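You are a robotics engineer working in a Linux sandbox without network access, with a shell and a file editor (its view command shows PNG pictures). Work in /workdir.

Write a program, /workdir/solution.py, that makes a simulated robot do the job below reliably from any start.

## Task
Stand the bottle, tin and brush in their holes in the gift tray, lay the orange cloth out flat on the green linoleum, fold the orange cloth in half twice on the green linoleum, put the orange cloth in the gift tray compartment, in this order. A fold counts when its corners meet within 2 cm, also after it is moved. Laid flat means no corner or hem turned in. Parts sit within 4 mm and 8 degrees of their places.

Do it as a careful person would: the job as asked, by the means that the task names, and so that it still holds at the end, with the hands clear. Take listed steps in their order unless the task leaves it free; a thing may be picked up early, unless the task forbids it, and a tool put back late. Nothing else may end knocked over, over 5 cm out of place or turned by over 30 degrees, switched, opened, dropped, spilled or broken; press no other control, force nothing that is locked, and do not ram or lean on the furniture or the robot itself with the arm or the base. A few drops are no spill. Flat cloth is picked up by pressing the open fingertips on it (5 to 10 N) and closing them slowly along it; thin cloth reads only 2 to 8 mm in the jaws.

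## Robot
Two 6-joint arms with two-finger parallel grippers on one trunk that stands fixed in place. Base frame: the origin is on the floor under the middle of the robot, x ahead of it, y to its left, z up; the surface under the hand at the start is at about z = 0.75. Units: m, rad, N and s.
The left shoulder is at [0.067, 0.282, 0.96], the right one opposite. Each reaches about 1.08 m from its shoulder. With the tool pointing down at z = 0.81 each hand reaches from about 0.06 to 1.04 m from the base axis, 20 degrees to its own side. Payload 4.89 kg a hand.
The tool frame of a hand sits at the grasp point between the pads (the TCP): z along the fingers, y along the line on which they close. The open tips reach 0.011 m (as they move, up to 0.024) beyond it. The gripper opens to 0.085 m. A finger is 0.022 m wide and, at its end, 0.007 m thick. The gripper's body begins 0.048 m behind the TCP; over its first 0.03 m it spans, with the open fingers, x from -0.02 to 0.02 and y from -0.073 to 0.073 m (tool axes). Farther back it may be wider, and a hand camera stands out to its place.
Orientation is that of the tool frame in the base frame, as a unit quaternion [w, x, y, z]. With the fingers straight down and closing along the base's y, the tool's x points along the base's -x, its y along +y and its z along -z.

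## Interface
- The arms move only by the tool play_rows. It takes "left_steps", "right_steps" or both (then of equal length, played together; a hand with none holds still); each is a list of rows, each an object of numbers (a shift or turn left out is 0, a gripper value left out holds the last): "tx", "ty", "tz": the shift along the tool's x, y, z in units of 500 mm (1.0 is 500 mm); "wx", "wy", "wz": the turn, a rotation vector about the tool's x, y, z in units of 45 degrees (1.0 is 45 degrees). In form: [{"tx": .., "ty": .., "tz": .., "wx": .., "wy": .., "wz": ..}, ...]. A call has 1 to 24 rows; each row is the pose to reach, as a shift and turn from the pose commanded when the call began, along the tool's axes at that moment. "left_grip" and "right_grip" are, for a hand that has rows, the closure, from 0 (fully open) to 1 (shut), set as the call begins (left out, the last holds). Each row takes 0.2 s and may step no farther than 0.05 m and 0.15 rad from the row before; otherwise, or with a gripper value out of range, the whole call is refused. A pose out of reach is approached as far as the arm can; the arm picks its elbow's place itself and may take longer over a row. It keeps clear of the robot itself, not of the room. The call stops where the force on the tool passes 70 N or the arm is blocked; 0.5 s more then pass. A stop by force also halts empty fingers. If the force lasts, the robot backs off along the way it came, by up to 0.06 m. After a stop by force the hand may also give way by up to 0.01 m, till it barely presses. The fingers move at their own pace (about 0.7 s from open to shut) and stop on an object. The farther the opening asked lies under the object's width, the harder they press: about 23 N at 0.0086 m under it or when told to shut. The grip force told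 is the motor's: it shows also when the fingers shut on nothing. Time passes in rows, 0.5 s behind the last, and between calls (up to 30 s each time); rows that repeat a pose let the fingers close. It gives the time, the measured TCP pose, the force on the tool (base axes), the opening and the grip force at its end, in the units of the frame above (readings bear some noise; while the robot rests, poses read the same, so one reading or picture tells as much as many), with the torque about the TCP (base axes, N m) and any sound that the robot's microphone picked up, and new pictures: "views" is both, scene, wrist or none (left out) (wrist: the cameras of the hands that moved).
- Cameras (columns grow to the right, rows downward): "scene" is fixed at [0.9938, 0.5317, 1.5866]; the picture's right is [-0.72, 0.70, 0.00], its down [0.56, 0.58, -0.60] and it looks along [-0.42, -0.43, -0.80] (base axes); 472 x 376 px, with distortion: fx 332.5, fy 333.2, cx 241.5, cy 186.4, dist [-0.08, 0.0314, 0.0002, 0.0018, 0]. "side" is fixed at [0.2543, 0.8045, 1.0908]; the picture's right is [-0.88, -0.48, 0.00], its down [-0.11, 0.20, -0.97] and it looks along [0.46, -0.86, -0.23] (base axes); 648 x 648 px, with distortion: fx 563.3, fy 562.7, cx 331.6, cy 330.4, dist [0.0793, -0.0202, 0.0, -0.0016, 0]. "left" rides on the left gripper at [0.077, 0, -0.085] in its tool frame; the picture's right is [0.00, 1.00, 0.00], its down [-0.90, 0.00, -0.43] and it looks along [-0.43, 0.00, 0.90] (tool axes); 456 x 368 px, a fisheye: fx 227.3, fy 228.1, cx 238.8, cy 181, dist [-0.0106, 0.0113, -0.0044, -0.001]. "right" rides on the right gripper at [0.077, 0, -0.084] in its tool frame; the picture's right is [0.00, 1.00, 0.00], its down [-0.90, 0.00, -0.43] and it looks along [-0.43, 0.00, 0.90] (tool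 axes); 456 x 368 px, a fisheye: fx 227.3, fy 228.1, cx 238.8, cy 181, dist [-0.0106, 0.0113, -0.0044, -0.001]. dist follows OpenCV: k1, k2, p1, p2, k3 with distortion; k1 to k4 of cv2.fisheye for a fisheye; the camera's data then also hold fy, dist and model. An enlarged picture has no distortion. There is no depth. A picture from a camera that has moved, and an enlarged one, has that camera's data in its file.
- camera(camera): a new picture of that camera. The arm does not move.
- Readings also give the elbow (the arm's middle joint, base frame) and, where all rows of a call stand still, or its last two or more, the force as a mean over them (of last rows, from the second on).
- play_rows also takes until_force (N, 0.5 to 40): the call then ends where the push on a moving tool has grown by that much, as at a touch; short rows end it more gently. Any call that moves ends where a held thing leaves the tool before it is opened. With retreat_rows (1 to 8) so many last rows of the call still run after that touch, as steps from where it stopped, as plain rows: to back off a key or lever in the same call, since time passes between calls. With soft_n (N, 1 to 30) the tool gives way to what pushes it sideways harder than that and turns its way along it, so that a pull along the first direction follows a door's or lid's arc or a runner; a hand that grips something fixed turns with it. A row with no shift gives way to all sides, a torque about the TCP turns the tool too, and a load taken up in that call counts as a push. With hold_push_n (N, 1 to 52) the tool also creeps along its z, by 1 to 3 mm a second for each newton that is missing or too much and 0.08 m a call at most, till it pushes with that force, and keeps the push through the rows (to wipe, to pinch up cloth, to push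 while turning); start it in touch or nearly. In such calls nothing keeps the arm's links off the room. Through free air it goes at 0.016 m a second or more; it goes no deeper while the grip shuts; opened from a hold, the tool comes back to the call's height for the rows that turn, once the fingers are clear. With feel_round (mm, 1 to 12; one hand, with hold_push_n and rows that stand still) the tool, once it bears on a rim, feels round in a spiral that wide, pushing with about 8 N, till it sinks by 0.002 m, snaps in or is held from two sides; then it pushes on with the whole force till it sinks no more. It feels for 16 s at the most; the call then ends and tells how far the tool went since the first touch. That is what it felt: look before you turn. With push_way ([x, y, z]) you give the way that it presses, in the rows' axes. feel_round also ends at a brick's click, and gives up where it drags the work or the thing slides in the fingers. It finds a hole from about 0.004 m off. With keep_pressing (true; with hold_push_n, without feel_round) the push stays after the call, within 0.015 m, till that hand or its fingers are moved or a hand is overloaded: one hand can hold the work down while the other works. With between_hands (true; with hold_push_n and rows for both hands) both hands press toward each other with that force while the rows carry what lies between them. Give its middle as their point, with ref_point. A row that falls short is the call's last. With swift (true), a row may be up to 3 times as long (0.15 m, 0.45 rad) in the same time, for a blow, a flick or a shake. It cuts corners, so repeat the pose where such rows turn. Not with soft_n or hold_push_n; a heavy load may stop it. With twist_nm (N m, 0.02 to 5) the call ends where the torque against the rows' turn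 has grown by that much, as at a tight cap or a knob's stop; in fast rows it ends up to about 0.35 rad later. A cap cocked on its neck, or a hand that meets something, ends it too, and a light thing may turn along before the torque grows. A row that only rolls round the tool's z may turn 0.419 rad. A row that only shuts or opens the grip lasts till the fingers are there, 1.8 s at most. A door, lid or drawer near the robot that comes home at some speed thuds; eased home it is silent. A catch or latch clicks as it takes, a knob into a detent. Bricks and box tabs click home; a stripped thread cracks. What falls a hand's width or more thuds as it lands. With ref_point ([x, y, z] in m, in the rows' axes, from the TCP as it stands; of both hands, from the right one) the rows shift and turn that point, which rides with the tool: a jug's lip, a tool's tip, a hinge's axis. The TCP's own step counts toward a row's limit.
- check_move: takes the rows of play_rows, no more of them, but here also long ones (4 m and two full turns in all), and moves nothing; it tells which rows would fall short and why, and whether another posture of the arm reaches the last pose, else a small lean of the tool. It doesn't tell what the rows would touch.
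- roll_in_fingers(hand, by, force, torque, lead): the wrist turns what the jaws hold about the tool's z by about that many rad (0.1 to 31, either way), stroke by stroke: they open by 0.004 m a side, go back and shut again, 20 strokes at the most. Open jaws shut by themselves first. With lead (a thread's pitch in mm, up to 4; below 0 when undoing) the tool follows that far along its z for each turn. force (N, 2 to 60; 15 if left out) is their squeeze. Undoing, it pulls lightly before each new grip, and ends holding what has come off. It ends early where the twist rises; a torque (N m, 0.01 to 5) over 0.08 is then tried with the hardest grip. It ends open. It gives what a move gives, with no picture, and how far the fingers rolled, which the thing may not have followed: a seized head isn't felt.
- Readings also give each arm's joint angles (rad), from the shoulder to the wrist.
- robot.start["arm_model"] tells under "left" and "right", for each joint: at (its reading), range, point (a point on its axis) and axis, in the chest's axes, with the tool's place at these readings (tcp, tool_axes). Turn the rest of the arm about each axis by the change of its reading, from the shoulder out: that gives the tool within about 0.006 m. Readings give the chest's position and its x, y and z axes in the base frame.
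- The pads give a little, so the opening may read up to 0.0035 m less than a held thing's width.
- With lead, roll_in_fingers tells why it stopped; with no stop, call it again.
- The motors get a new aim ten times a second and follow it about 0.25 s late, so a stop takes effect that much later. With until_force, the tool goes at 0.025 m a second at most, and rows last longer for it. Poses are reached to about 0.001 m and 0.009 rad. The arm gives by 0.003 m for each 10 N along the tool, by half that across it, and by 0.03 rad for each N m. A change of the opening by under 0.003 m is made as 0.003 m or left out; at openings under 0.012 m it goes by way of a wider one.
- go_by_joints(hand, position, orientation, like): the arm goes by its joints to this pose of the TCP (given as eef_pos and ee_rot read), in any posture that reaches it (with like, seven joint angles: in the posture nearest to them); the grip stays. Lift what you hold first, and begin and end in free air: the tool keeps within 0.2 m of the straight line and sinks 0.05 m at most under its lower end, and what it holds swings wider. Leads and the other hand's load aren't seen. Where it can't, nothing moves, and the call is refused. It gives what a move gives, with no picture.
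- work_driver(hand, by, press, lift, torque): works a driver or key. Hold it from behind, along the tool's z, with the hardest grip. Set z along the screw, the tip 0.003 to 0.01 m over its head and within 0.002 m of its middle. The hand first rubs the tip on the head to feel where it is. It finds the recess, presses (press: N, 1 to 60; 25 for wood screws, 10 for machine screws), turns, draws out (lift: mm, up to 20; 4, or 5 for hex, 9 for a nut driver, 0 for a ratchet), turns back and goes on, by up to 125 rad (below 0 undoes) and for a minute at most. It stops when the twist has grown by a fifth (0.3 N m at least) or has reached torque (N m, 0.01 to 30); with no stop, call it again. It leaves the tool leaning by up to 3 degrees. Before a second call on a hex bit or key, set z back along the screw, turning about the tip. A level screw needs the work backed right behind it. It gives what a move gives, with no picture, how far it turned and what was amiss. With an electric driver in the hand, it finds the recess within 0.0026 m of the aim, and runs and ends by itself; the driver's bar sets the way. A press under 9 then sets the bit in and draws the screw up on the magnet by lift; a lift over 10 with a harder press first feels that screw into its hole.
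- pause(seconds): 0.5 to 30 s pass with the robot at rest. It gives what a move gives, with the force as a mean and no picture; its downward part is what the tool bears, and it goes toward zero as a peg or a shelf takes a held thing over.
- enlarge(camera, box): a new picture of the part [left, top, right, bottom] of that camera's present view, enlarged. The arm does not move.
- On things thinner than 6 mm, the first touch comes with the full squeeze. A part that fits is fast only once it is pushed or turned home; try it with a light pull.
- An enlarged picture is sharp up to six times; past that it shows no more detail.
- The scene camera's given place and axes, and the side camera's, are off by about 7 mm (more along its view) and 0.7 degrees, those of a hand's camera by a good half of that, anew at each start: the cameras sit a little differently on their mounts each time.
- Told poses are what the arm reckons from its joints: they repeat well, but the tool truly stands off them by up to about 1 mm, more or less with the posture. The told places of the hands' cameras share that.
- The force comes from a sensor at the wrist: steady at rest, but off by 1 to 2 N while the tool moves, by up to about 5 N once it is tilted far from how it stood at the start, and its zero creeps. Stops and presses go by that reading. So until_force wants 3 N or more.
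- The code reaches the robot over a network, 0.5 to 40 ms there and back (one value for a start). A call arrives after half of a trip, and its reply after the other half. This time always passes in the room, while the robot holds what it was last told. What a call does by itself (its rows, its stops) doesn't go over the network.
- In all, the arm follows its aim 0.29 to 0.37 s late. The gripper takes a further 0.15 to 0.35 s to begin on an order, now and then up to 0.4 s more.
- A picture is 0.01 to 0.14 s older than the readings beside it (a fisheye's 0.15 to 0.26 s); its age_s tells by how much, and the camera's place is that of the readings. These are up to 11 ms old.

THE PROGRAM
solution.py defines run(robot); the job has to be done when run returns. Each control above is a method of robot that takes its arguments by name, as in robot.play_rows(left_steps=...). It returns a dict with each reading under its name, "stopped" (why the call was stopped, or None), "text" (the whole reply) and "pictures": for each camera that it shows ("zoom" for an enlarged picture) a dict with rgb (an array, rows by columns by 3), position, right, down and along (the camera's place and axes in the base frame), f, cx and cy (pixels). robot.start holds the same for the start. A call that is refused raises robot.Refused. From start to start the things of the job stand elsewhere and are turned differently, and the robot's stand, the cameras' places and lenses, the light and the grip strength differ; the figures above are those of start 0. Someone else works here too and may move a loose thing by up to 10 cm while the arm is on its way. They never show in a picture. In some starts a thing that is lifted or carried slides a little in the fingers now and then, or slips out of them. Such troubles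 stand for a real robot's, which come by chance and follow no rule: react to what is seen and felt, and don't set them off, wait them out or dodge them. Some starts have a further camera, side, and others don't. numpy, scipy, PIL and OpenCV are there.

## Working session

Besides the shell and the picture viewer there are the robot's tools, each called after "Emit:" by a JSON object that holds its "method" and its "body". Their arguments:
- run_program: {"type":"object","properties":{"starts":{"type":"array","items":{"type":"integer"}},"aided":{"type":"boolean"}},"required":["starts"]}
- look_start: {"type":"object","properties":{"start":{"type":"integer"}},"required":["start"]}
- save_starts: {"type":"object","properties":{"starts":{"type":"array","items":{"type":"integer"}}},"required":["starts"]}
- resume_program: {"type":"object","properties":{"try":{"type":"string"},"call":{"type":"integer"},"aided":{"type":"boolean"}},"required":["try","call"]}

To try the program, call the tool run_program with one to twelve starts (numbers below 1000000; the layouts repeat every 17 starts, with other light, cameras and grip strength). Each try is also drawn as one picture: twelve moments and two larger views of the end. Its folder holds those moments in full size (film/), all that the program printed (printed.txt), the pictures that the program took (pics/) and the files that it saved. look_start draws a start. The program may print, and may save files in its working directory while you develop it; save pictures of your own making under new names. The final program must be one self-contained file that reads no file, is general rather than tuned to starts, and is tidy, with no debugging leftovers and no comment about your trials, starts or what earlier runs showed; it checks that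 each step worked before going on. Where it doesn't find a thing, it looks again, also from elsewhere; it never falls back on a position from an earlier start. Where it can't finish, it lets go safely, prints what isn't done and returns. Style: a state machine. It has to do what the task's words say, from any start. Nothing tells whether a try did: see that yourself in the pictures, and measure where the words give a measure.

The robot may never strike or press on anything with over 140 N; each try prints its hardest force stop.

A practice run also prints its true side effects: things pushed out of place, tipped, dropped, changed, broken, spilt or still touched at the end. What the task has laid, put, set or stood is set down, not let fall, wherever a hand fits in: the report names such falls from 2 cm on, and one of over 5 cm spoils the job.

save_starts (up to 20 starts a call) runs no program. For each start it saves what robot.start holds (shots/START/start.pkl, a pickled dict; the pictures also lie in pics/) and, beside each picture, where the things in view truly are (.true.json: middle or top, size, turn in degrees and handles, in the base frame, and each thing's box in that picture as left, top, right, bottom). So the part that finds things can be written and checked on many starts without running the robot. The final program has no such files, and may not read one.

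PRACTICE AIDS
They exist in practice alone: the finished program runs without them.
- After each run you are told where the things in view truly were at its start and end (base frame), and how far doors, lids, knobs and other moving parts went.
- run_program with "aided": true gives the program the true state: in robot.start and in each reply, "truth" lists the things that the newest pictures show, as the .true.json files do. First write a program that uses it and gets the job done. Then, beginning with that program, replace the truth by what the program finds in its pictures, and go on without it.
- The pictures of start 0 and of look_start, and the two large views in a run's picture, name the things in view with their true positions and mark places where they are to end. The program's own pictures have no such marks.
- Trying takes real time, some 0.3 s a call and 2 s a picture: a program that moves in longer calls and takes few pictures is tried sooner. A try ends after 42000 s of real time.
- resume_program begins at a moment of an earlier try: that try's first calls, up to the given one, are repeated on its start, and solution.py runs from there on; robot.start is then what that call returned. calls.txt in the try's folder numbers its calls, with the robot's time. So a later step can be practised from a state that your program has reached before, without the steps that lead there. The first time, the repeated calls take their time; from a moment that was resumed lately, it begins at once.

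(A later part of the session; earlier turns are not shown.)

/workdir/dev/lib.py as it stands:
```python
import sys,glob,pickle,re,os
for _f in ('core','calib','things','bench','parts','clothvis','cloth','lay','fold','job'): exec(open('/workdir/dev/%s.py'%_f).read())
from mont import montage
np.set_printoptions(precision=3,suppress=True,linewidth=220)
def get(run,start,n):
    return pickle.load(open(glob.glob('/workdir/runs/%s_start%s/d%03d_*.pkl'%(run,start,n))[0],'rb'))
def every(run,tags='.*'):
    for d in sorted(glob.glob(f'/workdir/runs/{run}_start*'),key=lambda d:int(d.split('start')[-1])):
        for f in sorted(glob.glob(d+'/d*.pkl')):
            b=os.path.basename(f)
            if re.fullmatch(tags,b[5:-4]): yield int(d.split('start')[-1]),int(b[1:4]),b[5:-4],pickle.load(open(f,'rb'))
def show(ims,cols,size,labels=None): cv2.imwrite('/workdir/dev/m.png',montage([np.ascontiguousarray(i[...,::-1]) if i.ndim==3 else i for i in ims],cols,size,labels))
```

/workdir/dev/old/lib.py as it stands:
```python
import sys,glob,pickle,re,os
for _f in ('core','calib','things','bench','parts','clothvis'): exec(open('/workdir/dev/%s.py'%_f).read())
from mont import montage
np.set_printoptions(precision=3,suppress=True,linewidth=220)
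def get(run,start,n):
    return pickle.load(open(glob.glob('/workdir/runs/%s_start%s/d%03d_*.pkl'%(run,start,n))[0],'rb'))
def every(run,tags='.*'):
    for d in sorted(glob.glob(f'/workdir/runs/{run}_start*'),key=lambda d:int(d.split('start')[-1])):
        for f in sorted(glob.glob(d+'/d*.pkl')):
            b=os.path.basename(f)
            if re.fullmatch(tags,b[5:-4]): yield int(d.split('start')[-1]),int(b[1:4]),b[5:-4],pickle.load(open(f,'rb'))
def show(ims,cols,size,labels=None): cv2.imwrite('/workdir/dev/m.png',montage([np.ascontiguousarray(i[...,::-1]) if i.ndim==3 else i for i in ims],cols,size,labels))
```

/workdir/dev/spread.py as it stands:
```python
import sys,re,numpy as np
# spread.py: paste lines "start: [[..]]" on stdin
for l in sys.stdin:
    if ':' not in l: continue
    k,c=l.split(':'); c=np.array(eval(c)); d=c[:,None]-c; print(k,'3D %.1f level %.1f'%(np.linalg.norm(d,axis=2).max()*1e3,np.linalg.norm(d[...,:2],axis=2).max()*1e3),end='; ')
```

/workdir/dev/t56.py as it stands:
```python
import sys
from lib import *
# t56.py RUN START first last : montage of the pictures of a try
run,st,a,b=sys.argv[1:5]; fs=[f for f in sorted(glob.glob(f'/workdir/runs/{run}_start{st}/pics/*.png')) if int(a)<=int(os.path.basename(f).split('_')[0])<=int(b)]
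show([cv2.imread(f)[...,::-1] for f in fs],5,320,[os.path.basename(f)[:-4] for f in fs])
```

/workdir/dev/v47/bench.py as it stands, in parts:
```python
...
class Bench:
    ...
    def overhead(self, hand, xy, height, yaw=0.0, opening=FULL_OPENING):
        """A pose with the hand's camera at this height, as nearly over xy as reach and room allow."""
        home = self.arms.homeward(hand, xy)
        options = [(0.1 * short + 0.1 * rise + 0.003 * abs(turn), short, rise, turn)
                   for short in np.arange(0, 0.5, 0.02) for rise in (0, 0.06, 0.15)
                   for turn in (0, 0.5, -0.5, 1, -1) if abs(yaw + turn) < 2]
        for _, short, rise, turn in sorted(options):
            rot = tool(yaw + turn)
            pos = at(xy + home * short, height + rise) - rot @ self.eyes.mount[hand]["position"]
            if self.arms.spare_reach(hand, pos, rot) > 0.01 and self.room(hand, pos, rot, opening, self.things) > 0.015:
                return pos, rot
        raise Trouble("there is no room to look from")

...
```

Emit:
{"method": "run_program", "body": {"starts": [131,132,133,134,135,136,137,138,139,140,141,142], "aided": false}}

```text
start 131: the program ran to its end; ended at 445 s after 273 calls; force stops 0; side effects: none; picture: runs/047_start131/film.png
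truly, at the start (base frame, m): oak gift tray middle [0.87, -0.138, 0.765], turned -101.0 degrees; oil bottle middle [0.653, -0.317, 0.794], turned -25.0 degrees; beeswax tin middle [0.659, -0.147, 0.765], turned -86.0 degrees; wax brush middle [0.657, -0.219, 0.77], turned -157.0 degrees; orange cloth middle [0.84, 0.368, 0.769], its own corners [[0.75, 0.315, 0.751], [0.842, 0.351, 0.751], [0.905, 0.47, 0.751], [0.821, 0.31, 0.777]], 21% lying open; green linoleum top [0.79, 0.07, 0.75], turned -90.0 degrees; gift tray compartment top [0.902, -0.144, 0.755], turned -101.0 degrees; walnut finial middle [0.77, -0.53, 0.993], turned -90.0 degrees; chair spindle middle [0.77, -0.56, 0.904], turned -90.0 degrees; crest rail middle [0.77, -0.59, 0.968], turned -90.0 degrees
truly, at the end (base frame, m): oak gift tray middle [0.869, -0.137, 0.765], turned -101.0 degrees; oil bottle middle [0.783, -0.049, 0.802], turned -25.0 degrees; beeswax tin middle [0.771, -0.111, 0.783], turned 34.0 degrees; wax brush middle [0.758, -0.182, 0.782], turned -101.0 degrees; orange cloth middle [0.895, -0.139, 0.759], its own corners [[0.845, -0.06, 0.763], [0.849, -0.06, 0.761], [0.849, -0.057, 0.756], [0.845, -0.064, 0.765]], 26% lying open; green linoleum top [0.79, 0.07, 0.75], turned -90.0 degrees; gift tray compartment top [0.902, -0.143, 0.755], turned -101.0 degrees; walnut finial middle [0.77, -0.53, 0.993], turned -90.0 degrees; chair spindle middle [0.77, -0.56, 0.904], turned -90.0 degrees; crest rail middle [0.77, -0.59, 0.968], turned -90.0 degrees; chair spindle middle [0.77, -0.59, 0.904], turned -90.0 degrees; doll chair middle [0.72, -0.59, 0.871], turned -90.0 degrees

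start 132: the program ran to its end; ended at 374 s after 258 calls; force stops 0; side effects: none; picture: runs/047_start132/film.png
truly, at the start (base frame, m): oak gift tray middle [0.794, -0.244, 0.765], turned -91.0 degrees; oil bottle middle [0.757, -0.438, 0.794], turned -146.0 degrees; beeswax tin middle [0.574, -0.132, 0.765], turned -35.0 degrees; wax brush middle [0.591, -0.288, 0.77], turned 44.0 degrees; orange cloth middle [0.684, 0.36, 0.768], its own corners [[0.574, 0.337, 0.754], [0.667, 0.346, 0.751], [0.762, 0.458, 0.751], [0.678, 0.297, 0.763]], 24% lying open; green linoleum top [0.74, 0.07, 0.75], turned -90.0 degrees; gift tray compartment top [0.827, -0.245, 0.755], turned -91.0 degrees; walnut finial middle [0.72, -0.53, 0.993], turned -90.0 degrees; chair spindle middle [0.72, -0.56, 0.904], turned -90.0 degrees; crest rail middle [0.72, -0.59, 0.968], turned -90.0 degrees; chair spindle middle [0.72, -0.59, 0.904], turned -90.0 degrees; scrap tray middle [0.91, -0.42, 0.765], turned -90.0 degrees; doll chair middle [0.67, -0.59, 0.871], turned -90.0 degrees; chair spindle middle [0.72, -0.62, 0.904], turned -90.0 degrees; walnut finial middle [0.72, -0.65, 0.993], turned -90.0 degrees
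truly, at the end (base frame, m): oak gift tray middle [0.794, -0.244, 0.765], turned -91.0 degrees; oil bottle middle [0.694, -0.173, 0.802], turned -78.0 degrees; beeswax tin middle [0.694, -0.234, 0.783], turned 35.0 degrees; wax brush middle [0.692, -0.309, 0.782], turned 89.0 degrees; orange cloth middle [0.82, -0.254, 0.759], its own corners [[0.749, -0.313, 0.76], [0.751, -0.317, 0.76], [0.747, -0.316, 0.759], [0.756, -0.313, 0.762]], 26% lying open; green linoleum top [0.74, 0.07, 0.75], turned -90.0 degrees; gift tray compartment top [0.827, -0.245, 0.755], turned -91.0 degrees; walnut finial middle [0.72, -0.53, 0.993], turned -90.0 degrees; chair spindle middle [0.72, -0.56, 0.904], turned -90.0 degrees; crest rail middle [0.72, -0.59, 0.968], turned -90.0 degrees; chair spindle middle [0.72, -0.59, 0.904], turned -90.0 degrees; doll chair middle [0.67, -0.59, 0.871], turned -90.0 degrees
Trouble with standing the parts in their holes: the brush has been moved.

start 133: the program ran to its end; ended at 449 s after 287 calls; force stops 0; side effects: none; picture: runs/047_start133/film.png
truly, at the start (base frame, m): oak gift tray middle [0.789, -0.339, 0.765], turned -106.0 degrees; oil bottle middle [0.579, -0.561, 0.794], turned 179.0 degrees; beeswax tin middle [0.567, -0.346, 0.765], turned -45.0 degrees; wax brush middle [0.661, -0.53, 0.77], turned -13.0 degrees; orange cloth middle [0.733, 0.209, 0.767], its own corners [[0.663, 0.153, 0.751], [0.723, 0.195, 0.751], [0.801, 0.31, 0.751], [0.733, 0.153, 0.766]], 20% lying open; green linoleum top [0.74, -0.08, 0.75], turned -90.0 degrees; gift tray compartment top [0.821, -0.348, 0.755], turned -106.0 degrees; crest rail middle [0.72, -0.74, 0.968], turned -90.0 degrees; chair spindle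 middle [0.72, -0.71, 0.904], turned -90.0 degrees; chair spindle middle [0.72, -0.74, 0.904], turned -90.0 degrees
truly, at the end (base frame, m): oak gift tray middle [0.793, -0.345, 0.765], turned -106.0 degrees; oil bottle middle [0.715, -0.252, 0.802], turned 178.0 degrees; beeswax tin middle [0.698, -0.311, 0.783], turned 6.0 degrees; wax brush middle [0.678, -0.382, 0.782], turned 74.0 degrees; orange cloth middle [0.817, -0.36, 0.759], its own corners [[0.735, -0.399, 0.759], [0.737, -0.407, 0.757], [0.738, -0.409, 0.756], [0.741, -0.402, 0.766]], 27% lying open; green linoleum top [0.74, -0.08, 0.75], turned -90.0 degrees; gift tray compartment top [0.825, -0.354, 0.755], turned -106.0 degrees; walnut finial middle [0.72, -0.68, 0.993], turned -90.0 degrees; chair spindle middle [0.72, -0.71, 0.904], turned -90.0 degrees; crest rail middle [0.72, -0.74, 0.968], turned -90.0 degrees; chair spindle middle [0.72, -0.74, 0.904], turned -90.0 degrees; doll chair middle [0.67, -0.74, 0.871], turned -90.0 degrees
Trouble with standing the parts in their holes: the brush has been moved.

start 134: the program ran to its end; ended at 446 s after 273 calls; force stops 0; side effects: none; picture: runs/047_start134/film.png
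truly, at the start (base frame, m): oak gift tray middle [0.887, -0.164, 0.765], turned -60.0 degrees; oil bottle middle [0.66, -0.454, 0.794], turned -52.0 degrees; beeswax tin middle [0.635, -0.208, 0.765], turned -97.0 degrees; wax brush middle [0.614, -0.313, 0.77], turned -85.0 degrees; orange cloth middle [0.774, 0.293, 0.765], its own corners [[0.708, 0.229, 0.751], [0.761, 0.281, 0.751], [0.811, 0.406, 0.751], [0.807, 0.226, 0.751]], 27% lying open; green linoleum top [0.79, 0.02, 0.75], turned -90.0 degrees; gift tray compartment top [0.915, -0.147, 0.755], turned -60.0 degrees; walnut finial middle [0.77, -0.58, 0.993], turned -90.0 degrees; chair spindle middle [0.77, -0.61, 0.904], turned -90.0 degrees; crest rail middle [0.77, -0.64, 0.968], turned -90.0 degrees; chair spindle middle [0.77, -0.64, 0.904], turned -90.0 degrees; doll chair middle [0.72, -0.64, 0.871], turned -90.0 degrees; chair spindle middle [0.77, -0.67, 0.904], turned -90.0 degrees; walnut finial middle [0.77, -0.7, 0.993], turned -90.0 degrees; scrap tray middle [0.96, -0.47, 0.765], turned -90.0 degrees
truly, at the end (base frame, m): oak gift tray middle [0.888, -0.172, 0.765], turned -60.0 degrees; oil bottle middle [0.765, -0.163, 0.802], turned -56.0 degrees; beeswax tin middle [0.796, -0.216, 0.783], turned -135.0 degrees; wax brush middle [0.833, -0.279, 0.782], turned -60.0 degrees; orange cloth middle [0.91, -0.155, 0.759], its own corners [[0.823, -0.128, 0.758], [0.822, -0.132, 0.758], [0.818, -0.128, 0.756], [0.828, -0.132, 0.761]], 27% lying open; green linoleum top [0.79, 0.02, 0.75], turned -90.0 degrees; gift tray compartment top [0.916, -0.156, 0.755], turned -60.0 degrees; walnut finial middle [0.77, -0.58, 0.993], turned -90.0 degrees; chair spindle middle [0.77, -0.61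, 0.904], turned -90.0 degrees; crest rail middle [0.77, -0.64, 0.968], turned -90.0 degrees; chair spindle middle [0.77, -0.64, 0.904], turned -90.0 degrees; doll chair middle [0.72, -0.64, 0.871], turned -90.0 degrees

start 135: the program ran to its end; ended at 542 s after 333 calls; force stops 0; side effects: none; picture: runs/047_start135/film.png
truly, at the start (base frame, m): oak gift tray middle [0.876, -0.303, 0.765], turned -119.0 degrees; oil bottle middle [0.71, -0.539, 0.794], turned 59.0 degrees; beeswax tin middle [0.632, -0.383, 0.765], turned 108.0 degrees; wax brush middle [0.623, -0.468, 0.77], turned -114.0 degrees; orange cloth middle [0.72, 0.198, 0.765], its own corners [[0.634, 0.138, 0.751], [0.703, 0.182, 0.751], [0.788, 0.298, 0.751], [0.792, 0.135, 0.751]], 25% lying open; green linoleum top [0.74, -0.08, 0.75], turned -90.0 degrees; gift tray compartment top [0.905, -0.319, 0.755], turned -119.0 degrees; walnut finial middle [0.72, -0.68, 0.993], turned -90.0 degrees; chair spindle middle [0.72, -0.71, 0.904], turned -90.0 degrees; crest rail middle [0.72, -0.74, 0.968], turned -90.0 degrees; chair spindle middle [0.72, -0.74, 0.904], turned -90.0 degrees; doll chair middle [0.67, -0.74, 0.871], turned -90.0 degrees; chair spindle middle [0.72, -0.77, 0.904], turned -90.0 degrees; walnut finial middle [0.72, -0.8, 0.993], turned -90.0 degrees
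truly, at the end (base frame, m): oak gift tray middle [0.884, -0.306, 0.765], turned -120.0 degrees; oil bottle middle [0.833, -0.196, 0.802], turned 58.0 degrees; beeswax tin middle [0.801, -0.249, 0.783], turned 90.0 degrees; wax brush middle [0.765, -0.312, 0.782], turned -120.0 degrees; orange cloth middle [0.912, -0.331, 0.76], its own corners [[0.935, -0.415, 0.77], [0.946, -0.421, 0.756], [0.943, -0.42, 0.764], [0.933, -0.415, 0.76]], 27% lying open; green linoleum top [0.74, -0.08, 0.75], turned -90.0 degrees; gift tray compartment top [0.913, -0.323, 0.755], turned -120.0 degrees; walnut finial middle [0.72, -0.68, 0.993], turned -90.0 degrees; chair spindle middle [0.72, -0.71, 0.904], turned -90.0 degrees; crest rail middle [0.72, -0.74, 0.968], turned -90.0 degrees; chair spindle middle [0.72, -0.74, 0.904], turned -90.0 degrees; doll chair middle [0.67, -0.74, 0.871], turned -90.0 degrees
Trouble with standing the parts in their holes: the brush has been moved.
Trouble with laying the cloth out flat: the cloth is not in the fingers.
Trouble with laying the cloth out flat: the cloth is not in the fingers.

start 136: the program ran to its end; ended at 443 s after 280 calls; force stops 0; side effects: none; picture: runs/047_start136/film.png
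truly, at the start (base frame, m): oak gift tray middle [0.809, -0.081, 0.765], turned -56.0 degrees; oil bottle middle [0.768, -0.329, 0.794], turned 12.0 degrees; beeswax tin middle [0.582, -0.21, 0.765], turned -164.0 degrees; wax brush middle [0.636, -0.4, 0.77], turned -16.0 degrees; orange cloth middle [0.762, 0.362, 0.767], its own corners [[0.705, 0.289, 0.751], [0.757, 0.349, 0.751], [0.776, 0.478, 0.751], [0.785, 0.302, 0.76]], 21% lying open; green linoleum top [0.74, 0.12, 0.75], turned -90.0 degrees; gift tray compartment top [0.836, -0.062, 0.755], turned -56.0 degrees; walnut finial middle [0.72, -0.48, 0.993], turned -90.0 degrees; chair spindle middle [0.72, -0.51, 0.904], turned -90.0 degrees; crest rail middle [0.72, -0.54, 0.968], turned -90.0 degrees; chair spindle middle [0.72, -0.54, 0.904], turned -90.0 degrees; doll chair middle [0.67, -0.54, 0.871], turned -90.0 degrees; chair spindle middle [0.72, -0.57, 0.904], turned -90.0 degrees; walnut finial middle [0.72, -0.6, 0.993], turned -90.0 degrees; scrap tray middle [0.91, -0.37, 0.765], turned -90.0 degrees
truly, at the end (base frame, m): oak gift tray middle [0.813, -0.084, 0.765], turned -57.0 degrees; oil bottle middle [0.69, -0.082, 0.802], turned 12.0 degrees; beeswax tin middle [0.725, -0.133, 0.783], turned 161.0 degrees; wax brush middle [0.765, -0.194, 0.782], turned -57.0 degrees; orange cloth middle [0.829, -0.066, 0.759], its own corners [[0.74, -0.046, 0.762], [0.739, -0.045, 0.76], [0.736, -0.044, 0.759], [0.745, -0.049, 0.763]], 27% lying open; green linoleum top [0.74, 0.12, 0.75], turned -90.0 degrees; gift tray compartment top [0.841, -0.066, 0.755], turned -57.0 degrees; walnut finial middle [0.72, -0.48, 0.993], turned -90.0 degrees; chair spindle middle [0.72, -0.51, 0.904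], turned -90.0 degrees; crest rail middle [0.72, -0.54, 0.968], turned -90.0 degrees; chair spindle middle [0.72, -0.54, 0.904], turned -90.0 degrees; doll chair middle [0.67, -0.54, 0.871], turned -90.0 degrees

start 137: the program ran to its end; ended at 449 s after 290 calls; force stops 0; side effects: none; picture: runs/047_start137/film.png
truly, at the start (base frame, m): oak gift tray middle [0.767, -0.159, 0.765], turned -3.0 degrees; oil bottle middle [0.589, -0.364, 0.794], turned -98.0 degrees; beeswax tin middle [0.754, -0.367, 0.765], turned 166.0 degrees; wax brush middle [0.61, -0.243, 0.77], turned -64.0 degrees; orange cloth middle [0.75, 0.291, 0.766], its own corners [[0.67, 0.237, 0.751], [0.732, 0.286, 0.751], [0.799, 0.399, 0.751], [0.763, 0.216, 0.776]], 22% lying open; green linoleum top [0.74, 0.02, 0.75], turned -90.0 degrees; gift tray compartment top [0.769, -0.126, 0.755], turned -3.0 degrees; walnut finial middle [0.72, -0.58, 0.993], turned -90.0 degrees; chair spindle middle [0.72, -0.61, 0.904], turned -90.0 degrees; crest rail middle [0.72, -0.64, 0.968], turned -90.0 degrees; chair spindle middle [0.72, -0.64, 0.904], turned -90.0 degrees; doll chair middle [0.67, -0.64, 0.871], turned -90.0 degrees; chair spindle middle [0.72, -0.67, 0.904], turned -90.0 degrees; walnut finial middle [0.72, -0.7, 0.993], turned -90.0 degrees
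truly, at the end (base frame, m): oak gift tray middle [0.766, -0.16, 0.765], turned -3.0 degrees; oil bottle middle [0.691, -0.258, 0.802], turned -99.0 degrees; beeswax tin middle [0.753, -0.26, 0.783], turned 167.0 degrees; wax brush middle [0.825, -0.265, 0.782], turned -3.0 degrees; orange cloth middle [0.767, -0.126, 0.759], its own corners [[0.705, -0.058, 0.76], [0.701, -0.058, 0.758], [0.7, -0.061, 0.757], [0.704, -0.062, 0.761]], 26% lying open; green linoleum top [0.74, 0.02, 0.75], turned -90.0 degrees; gift tray compartment top [0.768, -0.127, 0.755], turned -3.0 degrees; walnut finial middle [0.72, -0.58, 0.993], turned -90.0 degrees; chair spindle middle [0.72, -0.61, 0.904], turned -90.0 degrees; crest rail middle [0.72, -0.64, 0.968], turned -90.0 degrees; chair spindle middle [0.72, -0.64, 0.904], turned -90.0 degrees; doll chair middle [0.67, -0.64, 0.871], turned -90.0 degrees

start 138: the program ran to its end; ended at 705 s after 456 calls; force stops 0; side effects: none; picture: runs/047_start138/film.png
truly, at the start (base frame, m): oak gift tray middle [0.832, -0.234, 0.765], turned -84.0 degrees; oil bottle middle [0.76, -0.416, 0.794], turned -124.0 degrees; beeswax tin middle [0.637, -0.14, 0.765], turned -164.0 degrees; wax brush middle [0.633, -0.312, 0.77], turned 40.0 degrees; orange cloth middle [0.782, 0.41, 0.768], its own corners [[0.669, 0.375, 0.77], [0.775, 0.418, 0.751], [0.792, 0.506, 0.751], [0.742, 0.344, 0.776]], 25% lying open; green linoleum top [0.79, 0.07, 0.75], turned -90.0 degrees; gift tray compartment top [0.865, -0.23, 0.755], turned -84.0 degrees; walnut finial middle [0.77, -0.53, 0.993], turned -90.0 degrees; chair spindle middle [0.77, -0.56, 0.904], turned -90.0 degrees; crest rail middle [0.77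, -0.59, 0.968], turned -90.0 degrees; chair spindle middle [0.77, -0.59, 0.904], turned -90.0 degrees; doll chair middle [0.72, -0.59, 0.871], turned -90.0 degrees; chair spindle middle [0.77, -0.62, 0.904], turned -90.0 degrees; walnut finial middle [0.77, -0.65, 0.993], turned -90.0 degrees; scrap tray middle [0.96, -0.42, 0.765], turned -90.0 degrees
truly, at the end (base frame, m): oak gift tray middle [0.832, -0.234, 0.765], turned -84.0 degrees; oil bottle middle [0.723, -0.176, 0.802], turned -124.0 degrees; beeswax tin middle [0.731, -0.236, 0.783], turned 127.0 degrees; wax brush middle [0.738, -0.31, 0.782], turned -84.0 degrees; orange cloth middle [0.856, -0.235, 0.76], its own corners [[0.8, -0.312, 0.764], [0.801, -0.296, 0.768], [0.802, -0.312, 0.756], [0.801, -0.31, 0.762]], 26% lying open; green linoleum top [0.79, 0.07, 0.75], turned -90.0 degrees; gift tray compartment top [0.865, -0.23, 0.755], turned -84.0 degrees; walnut finial middle [0.77, -0.53, 0.993], turned -90.0 degrees; chair spindle middle [0.77, -0.56, 0.904], turned -90.0 degrees; crest rail middle [0.77, -0.59, 0.968], turned -90.0 degrees; chair spindle middle [0.77, -0.59, 0.904], turned -90.0 degrees; doll chair middle [0.72, -0.59, 0.871], turned -90.0 degrees

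start 139: the program ran to its end; ended at 452 s after 291 calls; force stops 0; side effects: none; picture: runs/047_start139/film.png
truly, at the start (base frame, m): oak gift tray middle [0.831, -0.155, 0.765], turned 76.0 degrees; oil bottle middle [0.584, -0.274, 0.794], turned -34.0 degrees; beeswax tin middle [0.6, -0.101, 0.765], turned -102.0 degrees; wax brush middle [0.573, -0.195, 0.77], turned 106.0 degrees; orange cloth middle [0.765, 0.367, 0.769], its own corners [[0.683, 0.302, 0.751], [0.753, 0.35, 0.751], [0.79, 0.477, 0.751], [0.797, 0.303, 0.751]], 22% lying open; green linoleum top [0.74, 0.12, 0.75], turned -90.0 degrees; gift tray compartment top [0.799, -0.147, 0.755], turned 76.0 degrees; walnut finial middle [0.72, -0.48, 0.993], turned -90.0 degrees; crest rail middle [0.72, -0.54, 0.968], turned -90.0 degrees; chair spindle middle [0.72, -0.51, 0.904], turned -90.0 degrees; chair spindle middle [0.72, -0.54, 0.904], turned -90.0 degrees; doll chair middle [0.67, -0.54, 0.871], turned -90.0 degrees; walnut finial middle [0.72, -0.6, 0.993], turned -90.0 degrees; chair spindle middle [0.72, -0.57, 0.904], turned -90.0 degrees
truly, at the end (base frame, m): oak gift tray middle [0.859, -0.1, 0.765], turned 77.0 degrees; oil bottle middle [0.942, -0.191, 0.802], turned 21.0 degrees; beeswax tin middle [0.956, -0.131, 0.783], turned -64.0 degrees; wax brush middle [0.971, -0.059, 0.782], turned -103.0 degrees; orange cloth middle [0.823, -0.095, 0.759], its own corners [[0.744, -0.143, 0.759], [0.744, -0.148, 0.757], [0.749, -0.149, 0.756], [0.747, -0.144, 0.761]], 27% lying open; green linoleum top [0.74, 0.12, 0.75], turned -90.0 degrees; gift tray compartment top [0.827, -0.093, 0.755], turned 77.0 degrees; walnut finial middle [0.72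, -0.48, 0.993], turned -90.0 degrees; chair spindle middle [0.72, -0.51, 0.904], turned -90.0 degrees; crest rail middle [0.72, -0.54, 0.968], turned -90.0 degrees; chair spindle middle [0.72, -0.54, 0.904], turned -90.0 degrees; doll chair middle [0.67, -0.54, 0.871], turned -90.0 degrees
Trouble with standing the parts in their holes: a move was stopped: stopped in row 3 (right hand): the force on the tool changed by as much as was asked; the commanded pose now lies on the row's line, as far along as the tool got.

start 140: the program ran to its end; ended at 520 s after 329 calls; force stops 0; side effects: none; picture: runs/047_start140/film.png
truly, at the start (base frame, m): oak gift tray middle [0.875, -0.195, 0.765], turned -82.0 degrees; oil bottle middle [0.646, -0.472, 0.794], turned 147.0 degrees; beeswax tin middle [0.652, -0.235, 0.765], turned -131.0 degrees; wax brush middle [0.773, -0.46, 0.77], turned -114.0 degrees; orange cloth middle [0.759, 0.273, 0.769], its own corners [[0.672, 0.238, 0.751], [0.761, 0.247, 0.751], [0.842, 0.361, 0.751], [0.748, 0.206, 0.78]], 21% lying open; green linoleum top [0.74, 0.02, 0.75], turned -90.0 degrees; gift tray compartment top [0.907, -0.191, 0.755], turned -82.0 degrees; walnut finial middle [0.72, -0.58, 0.993], turned -90.0 degrees; chair spindle middle [0.72, -0.61, 0.904], turned -90.0 degrees; crest rail middle [0.72, -0.64, 0.968], turned -90.0 degrees; chair spindle middle [0.72, -0.64, 0.904], turned -90.0 degrees; doll chair middle [0.67, -0.64, 0.871], turned -90.0 degrees; chair spindle middle [0.72, -0.67, 0.904], turned -90.0 degrees; walnut finial middle [0.72, -0.7, 0.993], turned -90.0 degrees; scrap tray middle [0.91, -0.47, 0.765], turned -90.0 degrees
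truly, at the end (base frame, m): oak gift tray middle [0.88, -0.195, 0.765], turned -80.0 degrees; oil bottle middle [0.768, -0.144, 0.802], turned 149.0 degrees; beeswax tin middle [0.78, -0.205, 0.783], turned 163.0 degrees; wax brush middle [0.793, -0.277, 0.782], turned -80.0 degrees; orange cloth middle [0.906, -0.188, 0.76], its own corners [[0.831, -0.136, 0.771], [0.83, -0.138, 0.766], [0.83, -0.139, 0.764], [0.828, -0.137, 0.76]], 26% lying open; green linoleum top [0.74, 0.02, 0.75], turned -90.0 degrees; gift tray compartment top [0.912, -0.189, 0.755], turned -80.0 degrees; walnut finial middle [0.72, -0.58, 0.993], turned -90.0 degrees; chair spindle middle [0.72, -0.61, 0.904], turned -90.0 degrees; crest rail middle [0.72, -0.64, 0.968], turned -90.0 degrees; chair spindle middle [0.72, -0.64, 0.904], turned -90.0 degrees; doll chair middle [0.67, -0.64, 0.871], turned -90.0 degrees
Trouble with laying the cloth out flat: the cloth is not in the fingers.
Trouble with laying the cloth out flat: the cloth is not in the fingers.

start 141: the program ran to its end; ended at 428 s after 269 calls; force stops 0; side effects: none; picture: runs/047_start141/film.png
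truly, at the start (base frame, m): oak gift tray middle [0.792, -0.07, 0.765], turned 11.0 degrees; oil bottle middle [0.594, -0.118, 0.794], turned 136.0 degrees; beeswax tin middle [0.584, -0.269, 0.765], turned 3.0 degrees; wax brush middle [0.712, -0.302, 0.77], turned -20.0 degrees; orange cloth middle [0.79, 0.388, 0.766], its own corners [[0.717, 0.331, 0.751], [0.774, 0.371, 0.751], [0.842, 0.497, 0.751], [0.842, 0.312, 0.751]], 28% lying open; green linoleum top [0.74, 0.12, 0.75], turned -90.0 degrees; gift tray compartment top [0.786, -0.038, 0.755], turned 11.0 degrees; walnut finial middle [0.72, -0.48, 0.993], turned -90.0 degrees; chair spindle middle [0.72, -0.51, 0.904], turned -90.0 degrees; crest rail middle [0.72, -0.54, 0.968], turned -90.0 degrees; chair spindle middle [0.72, -0.54, 0.904], turned -90.0 degrees; chair spindle middle [0.72, -0.57, 0.904], turned -90.0 degrees; doll chair middle [0.67, -0.54, 0.871], turned -90.0 degrees; walnut finial middle [0.72, -0.6, 0.993], turned -90.0 degrees; scrap tray middle [0.91, -0.37, 0.765], turned -90.0 degrees
truly, at the end (base frame, m): oak gift tray middle [0.791, -0.065, 0.765], turned 10.0 degrees; oil bottle middle [0.739, -0.176, 0.802], turned 134.0 degrees; beeswax tin middle [0.8, -0.166, 0.783], turned 6.0 degrees; wax brush middle [0.871, -0.153, 0.782], turned 10.0 degrees; orange cloth middle [0.78, -0.03, 0.759], its own corners [[0.702, 0.022, 0.758], [0.705, 0.025, 0.757], [0.702, 0.024, 0.756], [0.706, 0.018, 0.76]], 26% lying open; green linoleum top [0.74, 0.12, 0.75], turned -90.0 degrees; gift tray compartment top [0.785, -0.032, 0.755], turned 10.0 degrees; walnut finial middle [0.72, -0.48, 0.993], turned -90.0 degrees; chair spindle middle [0.72, -0.51, 0.904], turned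 -90.0 degrees; crest rail middle [0.72, -0.54, 0.968], turned -90.0 degrees; chair spindle middle [0.72, -0.54, 0.904], turned -90.0 degrees; doll chair middle [0.67, -0.54, 0.871], turned -90.0 degrees

start 142: the program ran to its end; ended at 575 s after 364 calls; force stops 0; side effects: none; picture: runs/047_start142/film.png
truly, at the start (base frame, m): oak gift tray middle [0.881, -0.116, 0.765], turned -87.0 degrees; oil bottle middle [0.622, -0.321, 0.794], turned -168.0 degrees; beeswax tin middle [0.667, -0.159, 0.765], turned 9.0 degrees; wax brush middle [0.598, -0.24, 0.77], turned 80.0 degrees; orange cloth middle [0.73, 0.358, 0.766], its own corners [[0.649, 0.317, 0.751], [0.72, 0.345, 0.751], [0.816, 0.448, 0.751], [0.727, 0.291, 0.765]], 22% lying open; green linoleum top [0.74, 0.12, 0.75], turned -90.0 degrees; gift tray compartment top [0.914, -0.114, 0.755], turned -87.0 degrees; walnut finial middle [0.72, -0.48, 0.993], turned -90.0 degrees; chair spindle middle [0.72, -0.51, 0.904], turned -90.0 degrees; crest rail middle [0.72, -0.54, 0.968], turned -90.0 degrees; chair spindle middle [0.72, -0.54, 0.904], turned -90.0 degrees
truly, at the end (base frame, m): oak gift tray middle [0.871, -0.126, 0.765], turned -88.0 degrees; oil bottle middle [0.767, -0.06, 0.802], turned -136.0 degrees; beeswax tin middle [0.769, -0.122, 0.783], turned 77.0 degrees; wax brush middle [0.773, -0.195, 0.782], turned -87.0 degrees; orange cloth middle [0.901, -0.117, 0.759], its own corners [[0.838, -0.054, 0.762], [0.828, -0.055, 0.758], [0.828, -0.057, 0.756], [0.833, -0.056, 0.763]], 26% lying open; green linoleum top [0.74, 0.12, 0.75], turned -90.0 degrees; gift tray compartment top [0.904, -0.125, 0.755], turned -88.0 degrees; walnut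 finial middle [0.72, -0.48, 0.993], turned -90.0 degrees; chair spindle middle [0.72, -0.51, 0.904], turned -90.0 degrees; crest rail middle [0.72, -0.54, 0.968], turned -90.0 degrees; chair spindle middle [0.72, -0.54, 0.904], turned -90.0 degrees; doll chair middle [0.67, -0.54, 0.871], turned -90.0 degrees
```

```bash
cd /workdir/dev; export PYTHONPATH=$PYTHONPATH:/workdir/dev:/workdir; python3 spread.py <<'E'
131:[[0.845, -0.06, 0.763], [0.849, -0.06, 0.761], [0.849, -0.057, 0.756], [0.845, -0.064, 0.765]]
132:[[0.749, -0.313, 0.76], [0.751, -0.317, 0.76], [0.747, -0.316, 0.759], [0.756, -0.313, 0.762]]
133:[[0.735, -0.399, 0.759], [0.737, -0.407, 0.757], [0.738, -0.409, 0.756], [0.741, -0.402, 0.766]]
134:[[0.823, -0.128, 0.758], [0.822, -0.132, 0.758], [0.818, -0.128, 0.756], [0.828, -0.132, 0.761]]
135:[[0.935, -0.415, 0.77], [0.946, -0.421, 0.756], [0.943, -0.42, 0.764], [0.933, -0.415, 0.76]]
136:[[0.74, -0.046, 0.762], [0.739, -0.045, 0.76], [0.736, -0.044, 0.759], [0.745, -0.049, 0.763]]
137:[[0.705, -0.058, 0.76], [0.701, -0.058, 0.758], [0.7, -0.061, 0.757], [0.704, -0.062, 0.761]]
138:[[0.8, -0.312, 0.764], [0.801, -0.296, 0.768], [0.802, -0.312, 0.756], [0.801, -0.31, 0.762]]
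139:[[0.744, -0.143, 0.759], [0.744, -0.148, 0.757], [0.749, -0.149, 0.756], [0.747, -0.144, 0.761]]
140:[[0.831, -0.136, 0.771], [0.83, -0.138, 0.766], [0.83, -0.139, 0.764], [0.828, -0.137, 0.76]]
141:[[0.702, 0.022, 0.758], [0.705, 0.025, 0.757], [0.702, 0.024, 0.756], [0.706, 0.018, 0.76]]
142:[[0.838, -0.054, 0.762], [0.828, -0.055, 0.758], [0.828, -0.057, 0.756], [0.833, -0.056, 0.763]]
E
echo; timeout 100 python3 t56.py 047 139 22 62 && echo ok; sed -n 20,62p ../runs/047_start139/calls.txt | sed 's/ s play_rows/p/; s/ s camera/C/; s/ s enlarge/E/' | tr '\n' ';'
```

```text
131 3D 12.1 level 8.1; 132 3D 9.9 level 9.5; 133 3D 12.6 level 10.4; 134 3D 11.9 level 10.8; 135 3D 18.8 level 14.3; 136 3D 11.0 level 10.3; 137 3D 6.6 level 5.8; 138 3D 20.0 level 16.0; 139 3D 8.4 level 7.8; 140 3D 11.4 level 3.2; 141 3D 8.2 level 7.2; 142 3D 12.0 level 10.4; 
ok
20 17.3E;21 19.5p;22 19.8C;23 22.9p;24 23.2C;25 25.0p;26 26.4p;27 27.9p;28 29.0p;29 31.3p;30 31.7C;31 33.2p;32 33.6C;33 35.1p;34 35.5C;35 38.4p;36 38.7C;37 39.8p;38 41.3p;39 42.8p;40 44.7p;41 45.9p;42 47.0p;43 48.5p;44 48.8C;45 50.4p;46 50.7C;47 52.5p;48 52.9E;49 54.7p;50 55.1C;51 58.8p;52 60.5p;53 64.0p;54 64.3C;55 67.3p;56 68.6p;57 69.6p;58 71.2p;59 71.5C;60 72.4p;61 72.8E;62 75.6p;
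```

```bash
cd /workdir; md5sum solution.py dev/v47/* 2>/dev/null | head -20; ls; ls -d tries/047* 2>/dev/null; ls dev | head -100
```

```text
0088af86c29f501d7a78bb35a03d9e40  solution.py
8a8d48830978bfd805961de06e4cb927  dev/v47/bench.py
f887af7eccc93bd0040634bc855a6b89  dev/v47/calib.py
d6c0d5ff1a4a44c87d1777c4b1a2f1e9  dev/v47/cloth.py
14951bc5afe87084bcb1a5d1e21b902b  dev/v47/clothvis.py
edcb9c4dbaf20befcf8e336749c1e90b  dev/v47/core.py
6c097f05f9458dfcd74b819413f812be  dev/v47/fold.py
56bb9e7db1ef6ca4efb3c842b90c5fa6  dev/v47/job.py
01451526e265d4bf76f2ab0564319849  dev/v47/lay.py
947ecc6c8bd16d64ddecde3d469c54ef  dev/v47/parts.py
0088af86c29f501d7a78bb35a03d9e40  dev/v47/solution.py
27a1cec3b7ce18f8dfbae6028f6724b7  dev/v47/things.py
__pycache__
dev
pics
runs
shots
solution.py
start0
b1.py
base.py
bench.py
c1.py
calib.py
cl.sh
cloth.py
clothvis.py
col.py
core.py
devutil.py
devutil2.py
dry.py
e1.py
e2.py
e3.py
e35.py
e36.py
e37.py
e38.py
e39.py
e4.py
e40.py
e5.py
ed1.py
expbase.py
fake.py
falls.pkl
fe.py
fix007.pkl
fold.py
fold_old.py
hooks.py
job.py
kin.py
lab.sh
lay.py
lib.py
ls.py
m.png
m1.png
m2.png
mk.sh
mont.py
old
p1.py
parts.py
pick.py
r1.py
r2.py
r3.py
r4.py
r5.py
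r6.py
r7.py
r8.py
r8s.py
rbase.py
see.py
spread.py
spy.py
sv.py
t1.py
t10.py
t11.py
t12.py
t13.py
t14.py
t15.py
t16.py
t2.py
t3.py
t30.py
t31.py
t32.py
t33.py
t34.py
t35.py
t36.py
t37.py
t38.py
t39.py
t4.py
t40.py
t41.py
t42.py
t43.py
t44.py
t45.py
t46.py
t47.py
t48.py
t49.py
t5.py
t50.py
t51.py
t52.py
t53.py
t54.py
t55.py
```

View /workdir/dev/m.png

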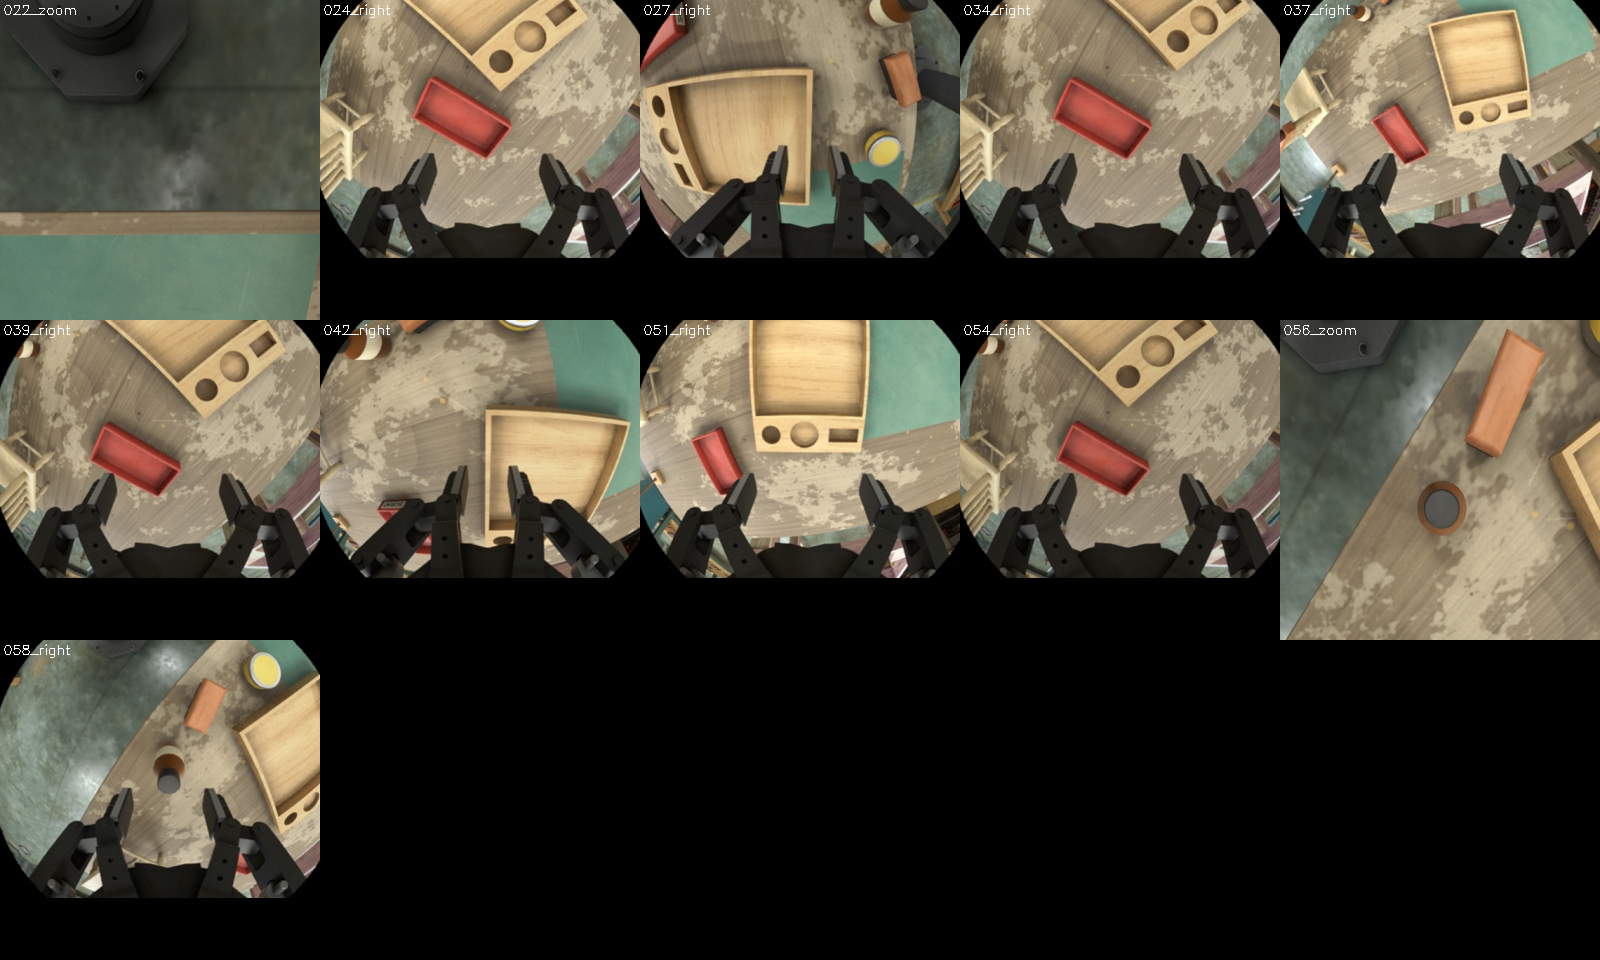

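```bash
cd /workdir/runs; ls | tail -15; d=$(ls -d *047*139*); ls $d; cat $d/printed.txt; head -70 $d/calls.txt | cut -c1-260
```

```text
044_start124
045_start112
046_start124
047_start131
047_start132
047_start133
047_start134
047_start135
047_start136
047_start137
047_start138
047_start139
047_start140
047_start141
047_start142
calls.txt
film
film.png
pics
printed.txt
solution.py
Trouble with standing the parts in their holes: a move was stopped: stopped in row 3 (right hand): the force on the tool changed by as much as was asked; the commanded pose now lies on the row's line, as far along as the tool got.
1 0.1 s camera
2 0.1 s camera
3 0.2 s camera
4 2.3 s play_rows
5 2.7 s camera
6 2.7 s enlarge
7 2.8 s camera
8 2.8 s enlarge
9 5.0 s play_rows
10 5.3 s camera
11 5.3 s enlarge
12 5.4 s camera
13 5.4 s enlarge
14 7.3 s play_rows
15 7.7 s camera
16 7.7 s enlarge
17 7.8 s camera
18 7.8 s enlarge
19 16.9 s play_rows
20 17.3 s enlarge
21 19.5 s play_rows
22 19.8 s camera
23 22.9 s play_rows
24 23.2 s camera
25 25.0 s play_rows
26 26.4 s play_rows
27 27.9 s play_rows
28 29.0 s play_rows
29 31.3 s play_rows
30 31.7 s camera
31 33.2 s play_rows
32 33.6 s camera
33 35.1 s play_rows
34 35.5 s camera
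35 38.4 s play_rows
36 38.7 s camera
37 39.8 s play_rows
38 41.3 s play_rows
39 42.8 s play_rows
40 44.7 s play_rows
41 45.9 s play_rows
42 47.0 s play_rows
43 48.5 s play_rows
44 48.8 s camera
45 50.4 s play_rows
46 50.7 s camera
47 52.5 s play_rows
48 52.9 s enlarge
49 54.7 s play_rows
50 55.1 s camera
51 58.8 s play_rows
52 60.5 s play_rows
53 64.0 s play_rows
54 64.3 s camera
55 67.3 s play_rows
56 68.6 s play_rows
57 69.6 s play_rows
58 71.2 s play_rows
59 71.5 s camera
60 72.4 s play_rows
61 72.8 s enlarge
62 75.6 s play_rows
63 76.0 s camera
64 77.9 s play_rows
65 78.3 s enlarge
66 79.7 s play_rows
67 80.0 s camera
68 82.0 s play_rows
69 83.9 s play_rows
70 87.5 s play_rows
```

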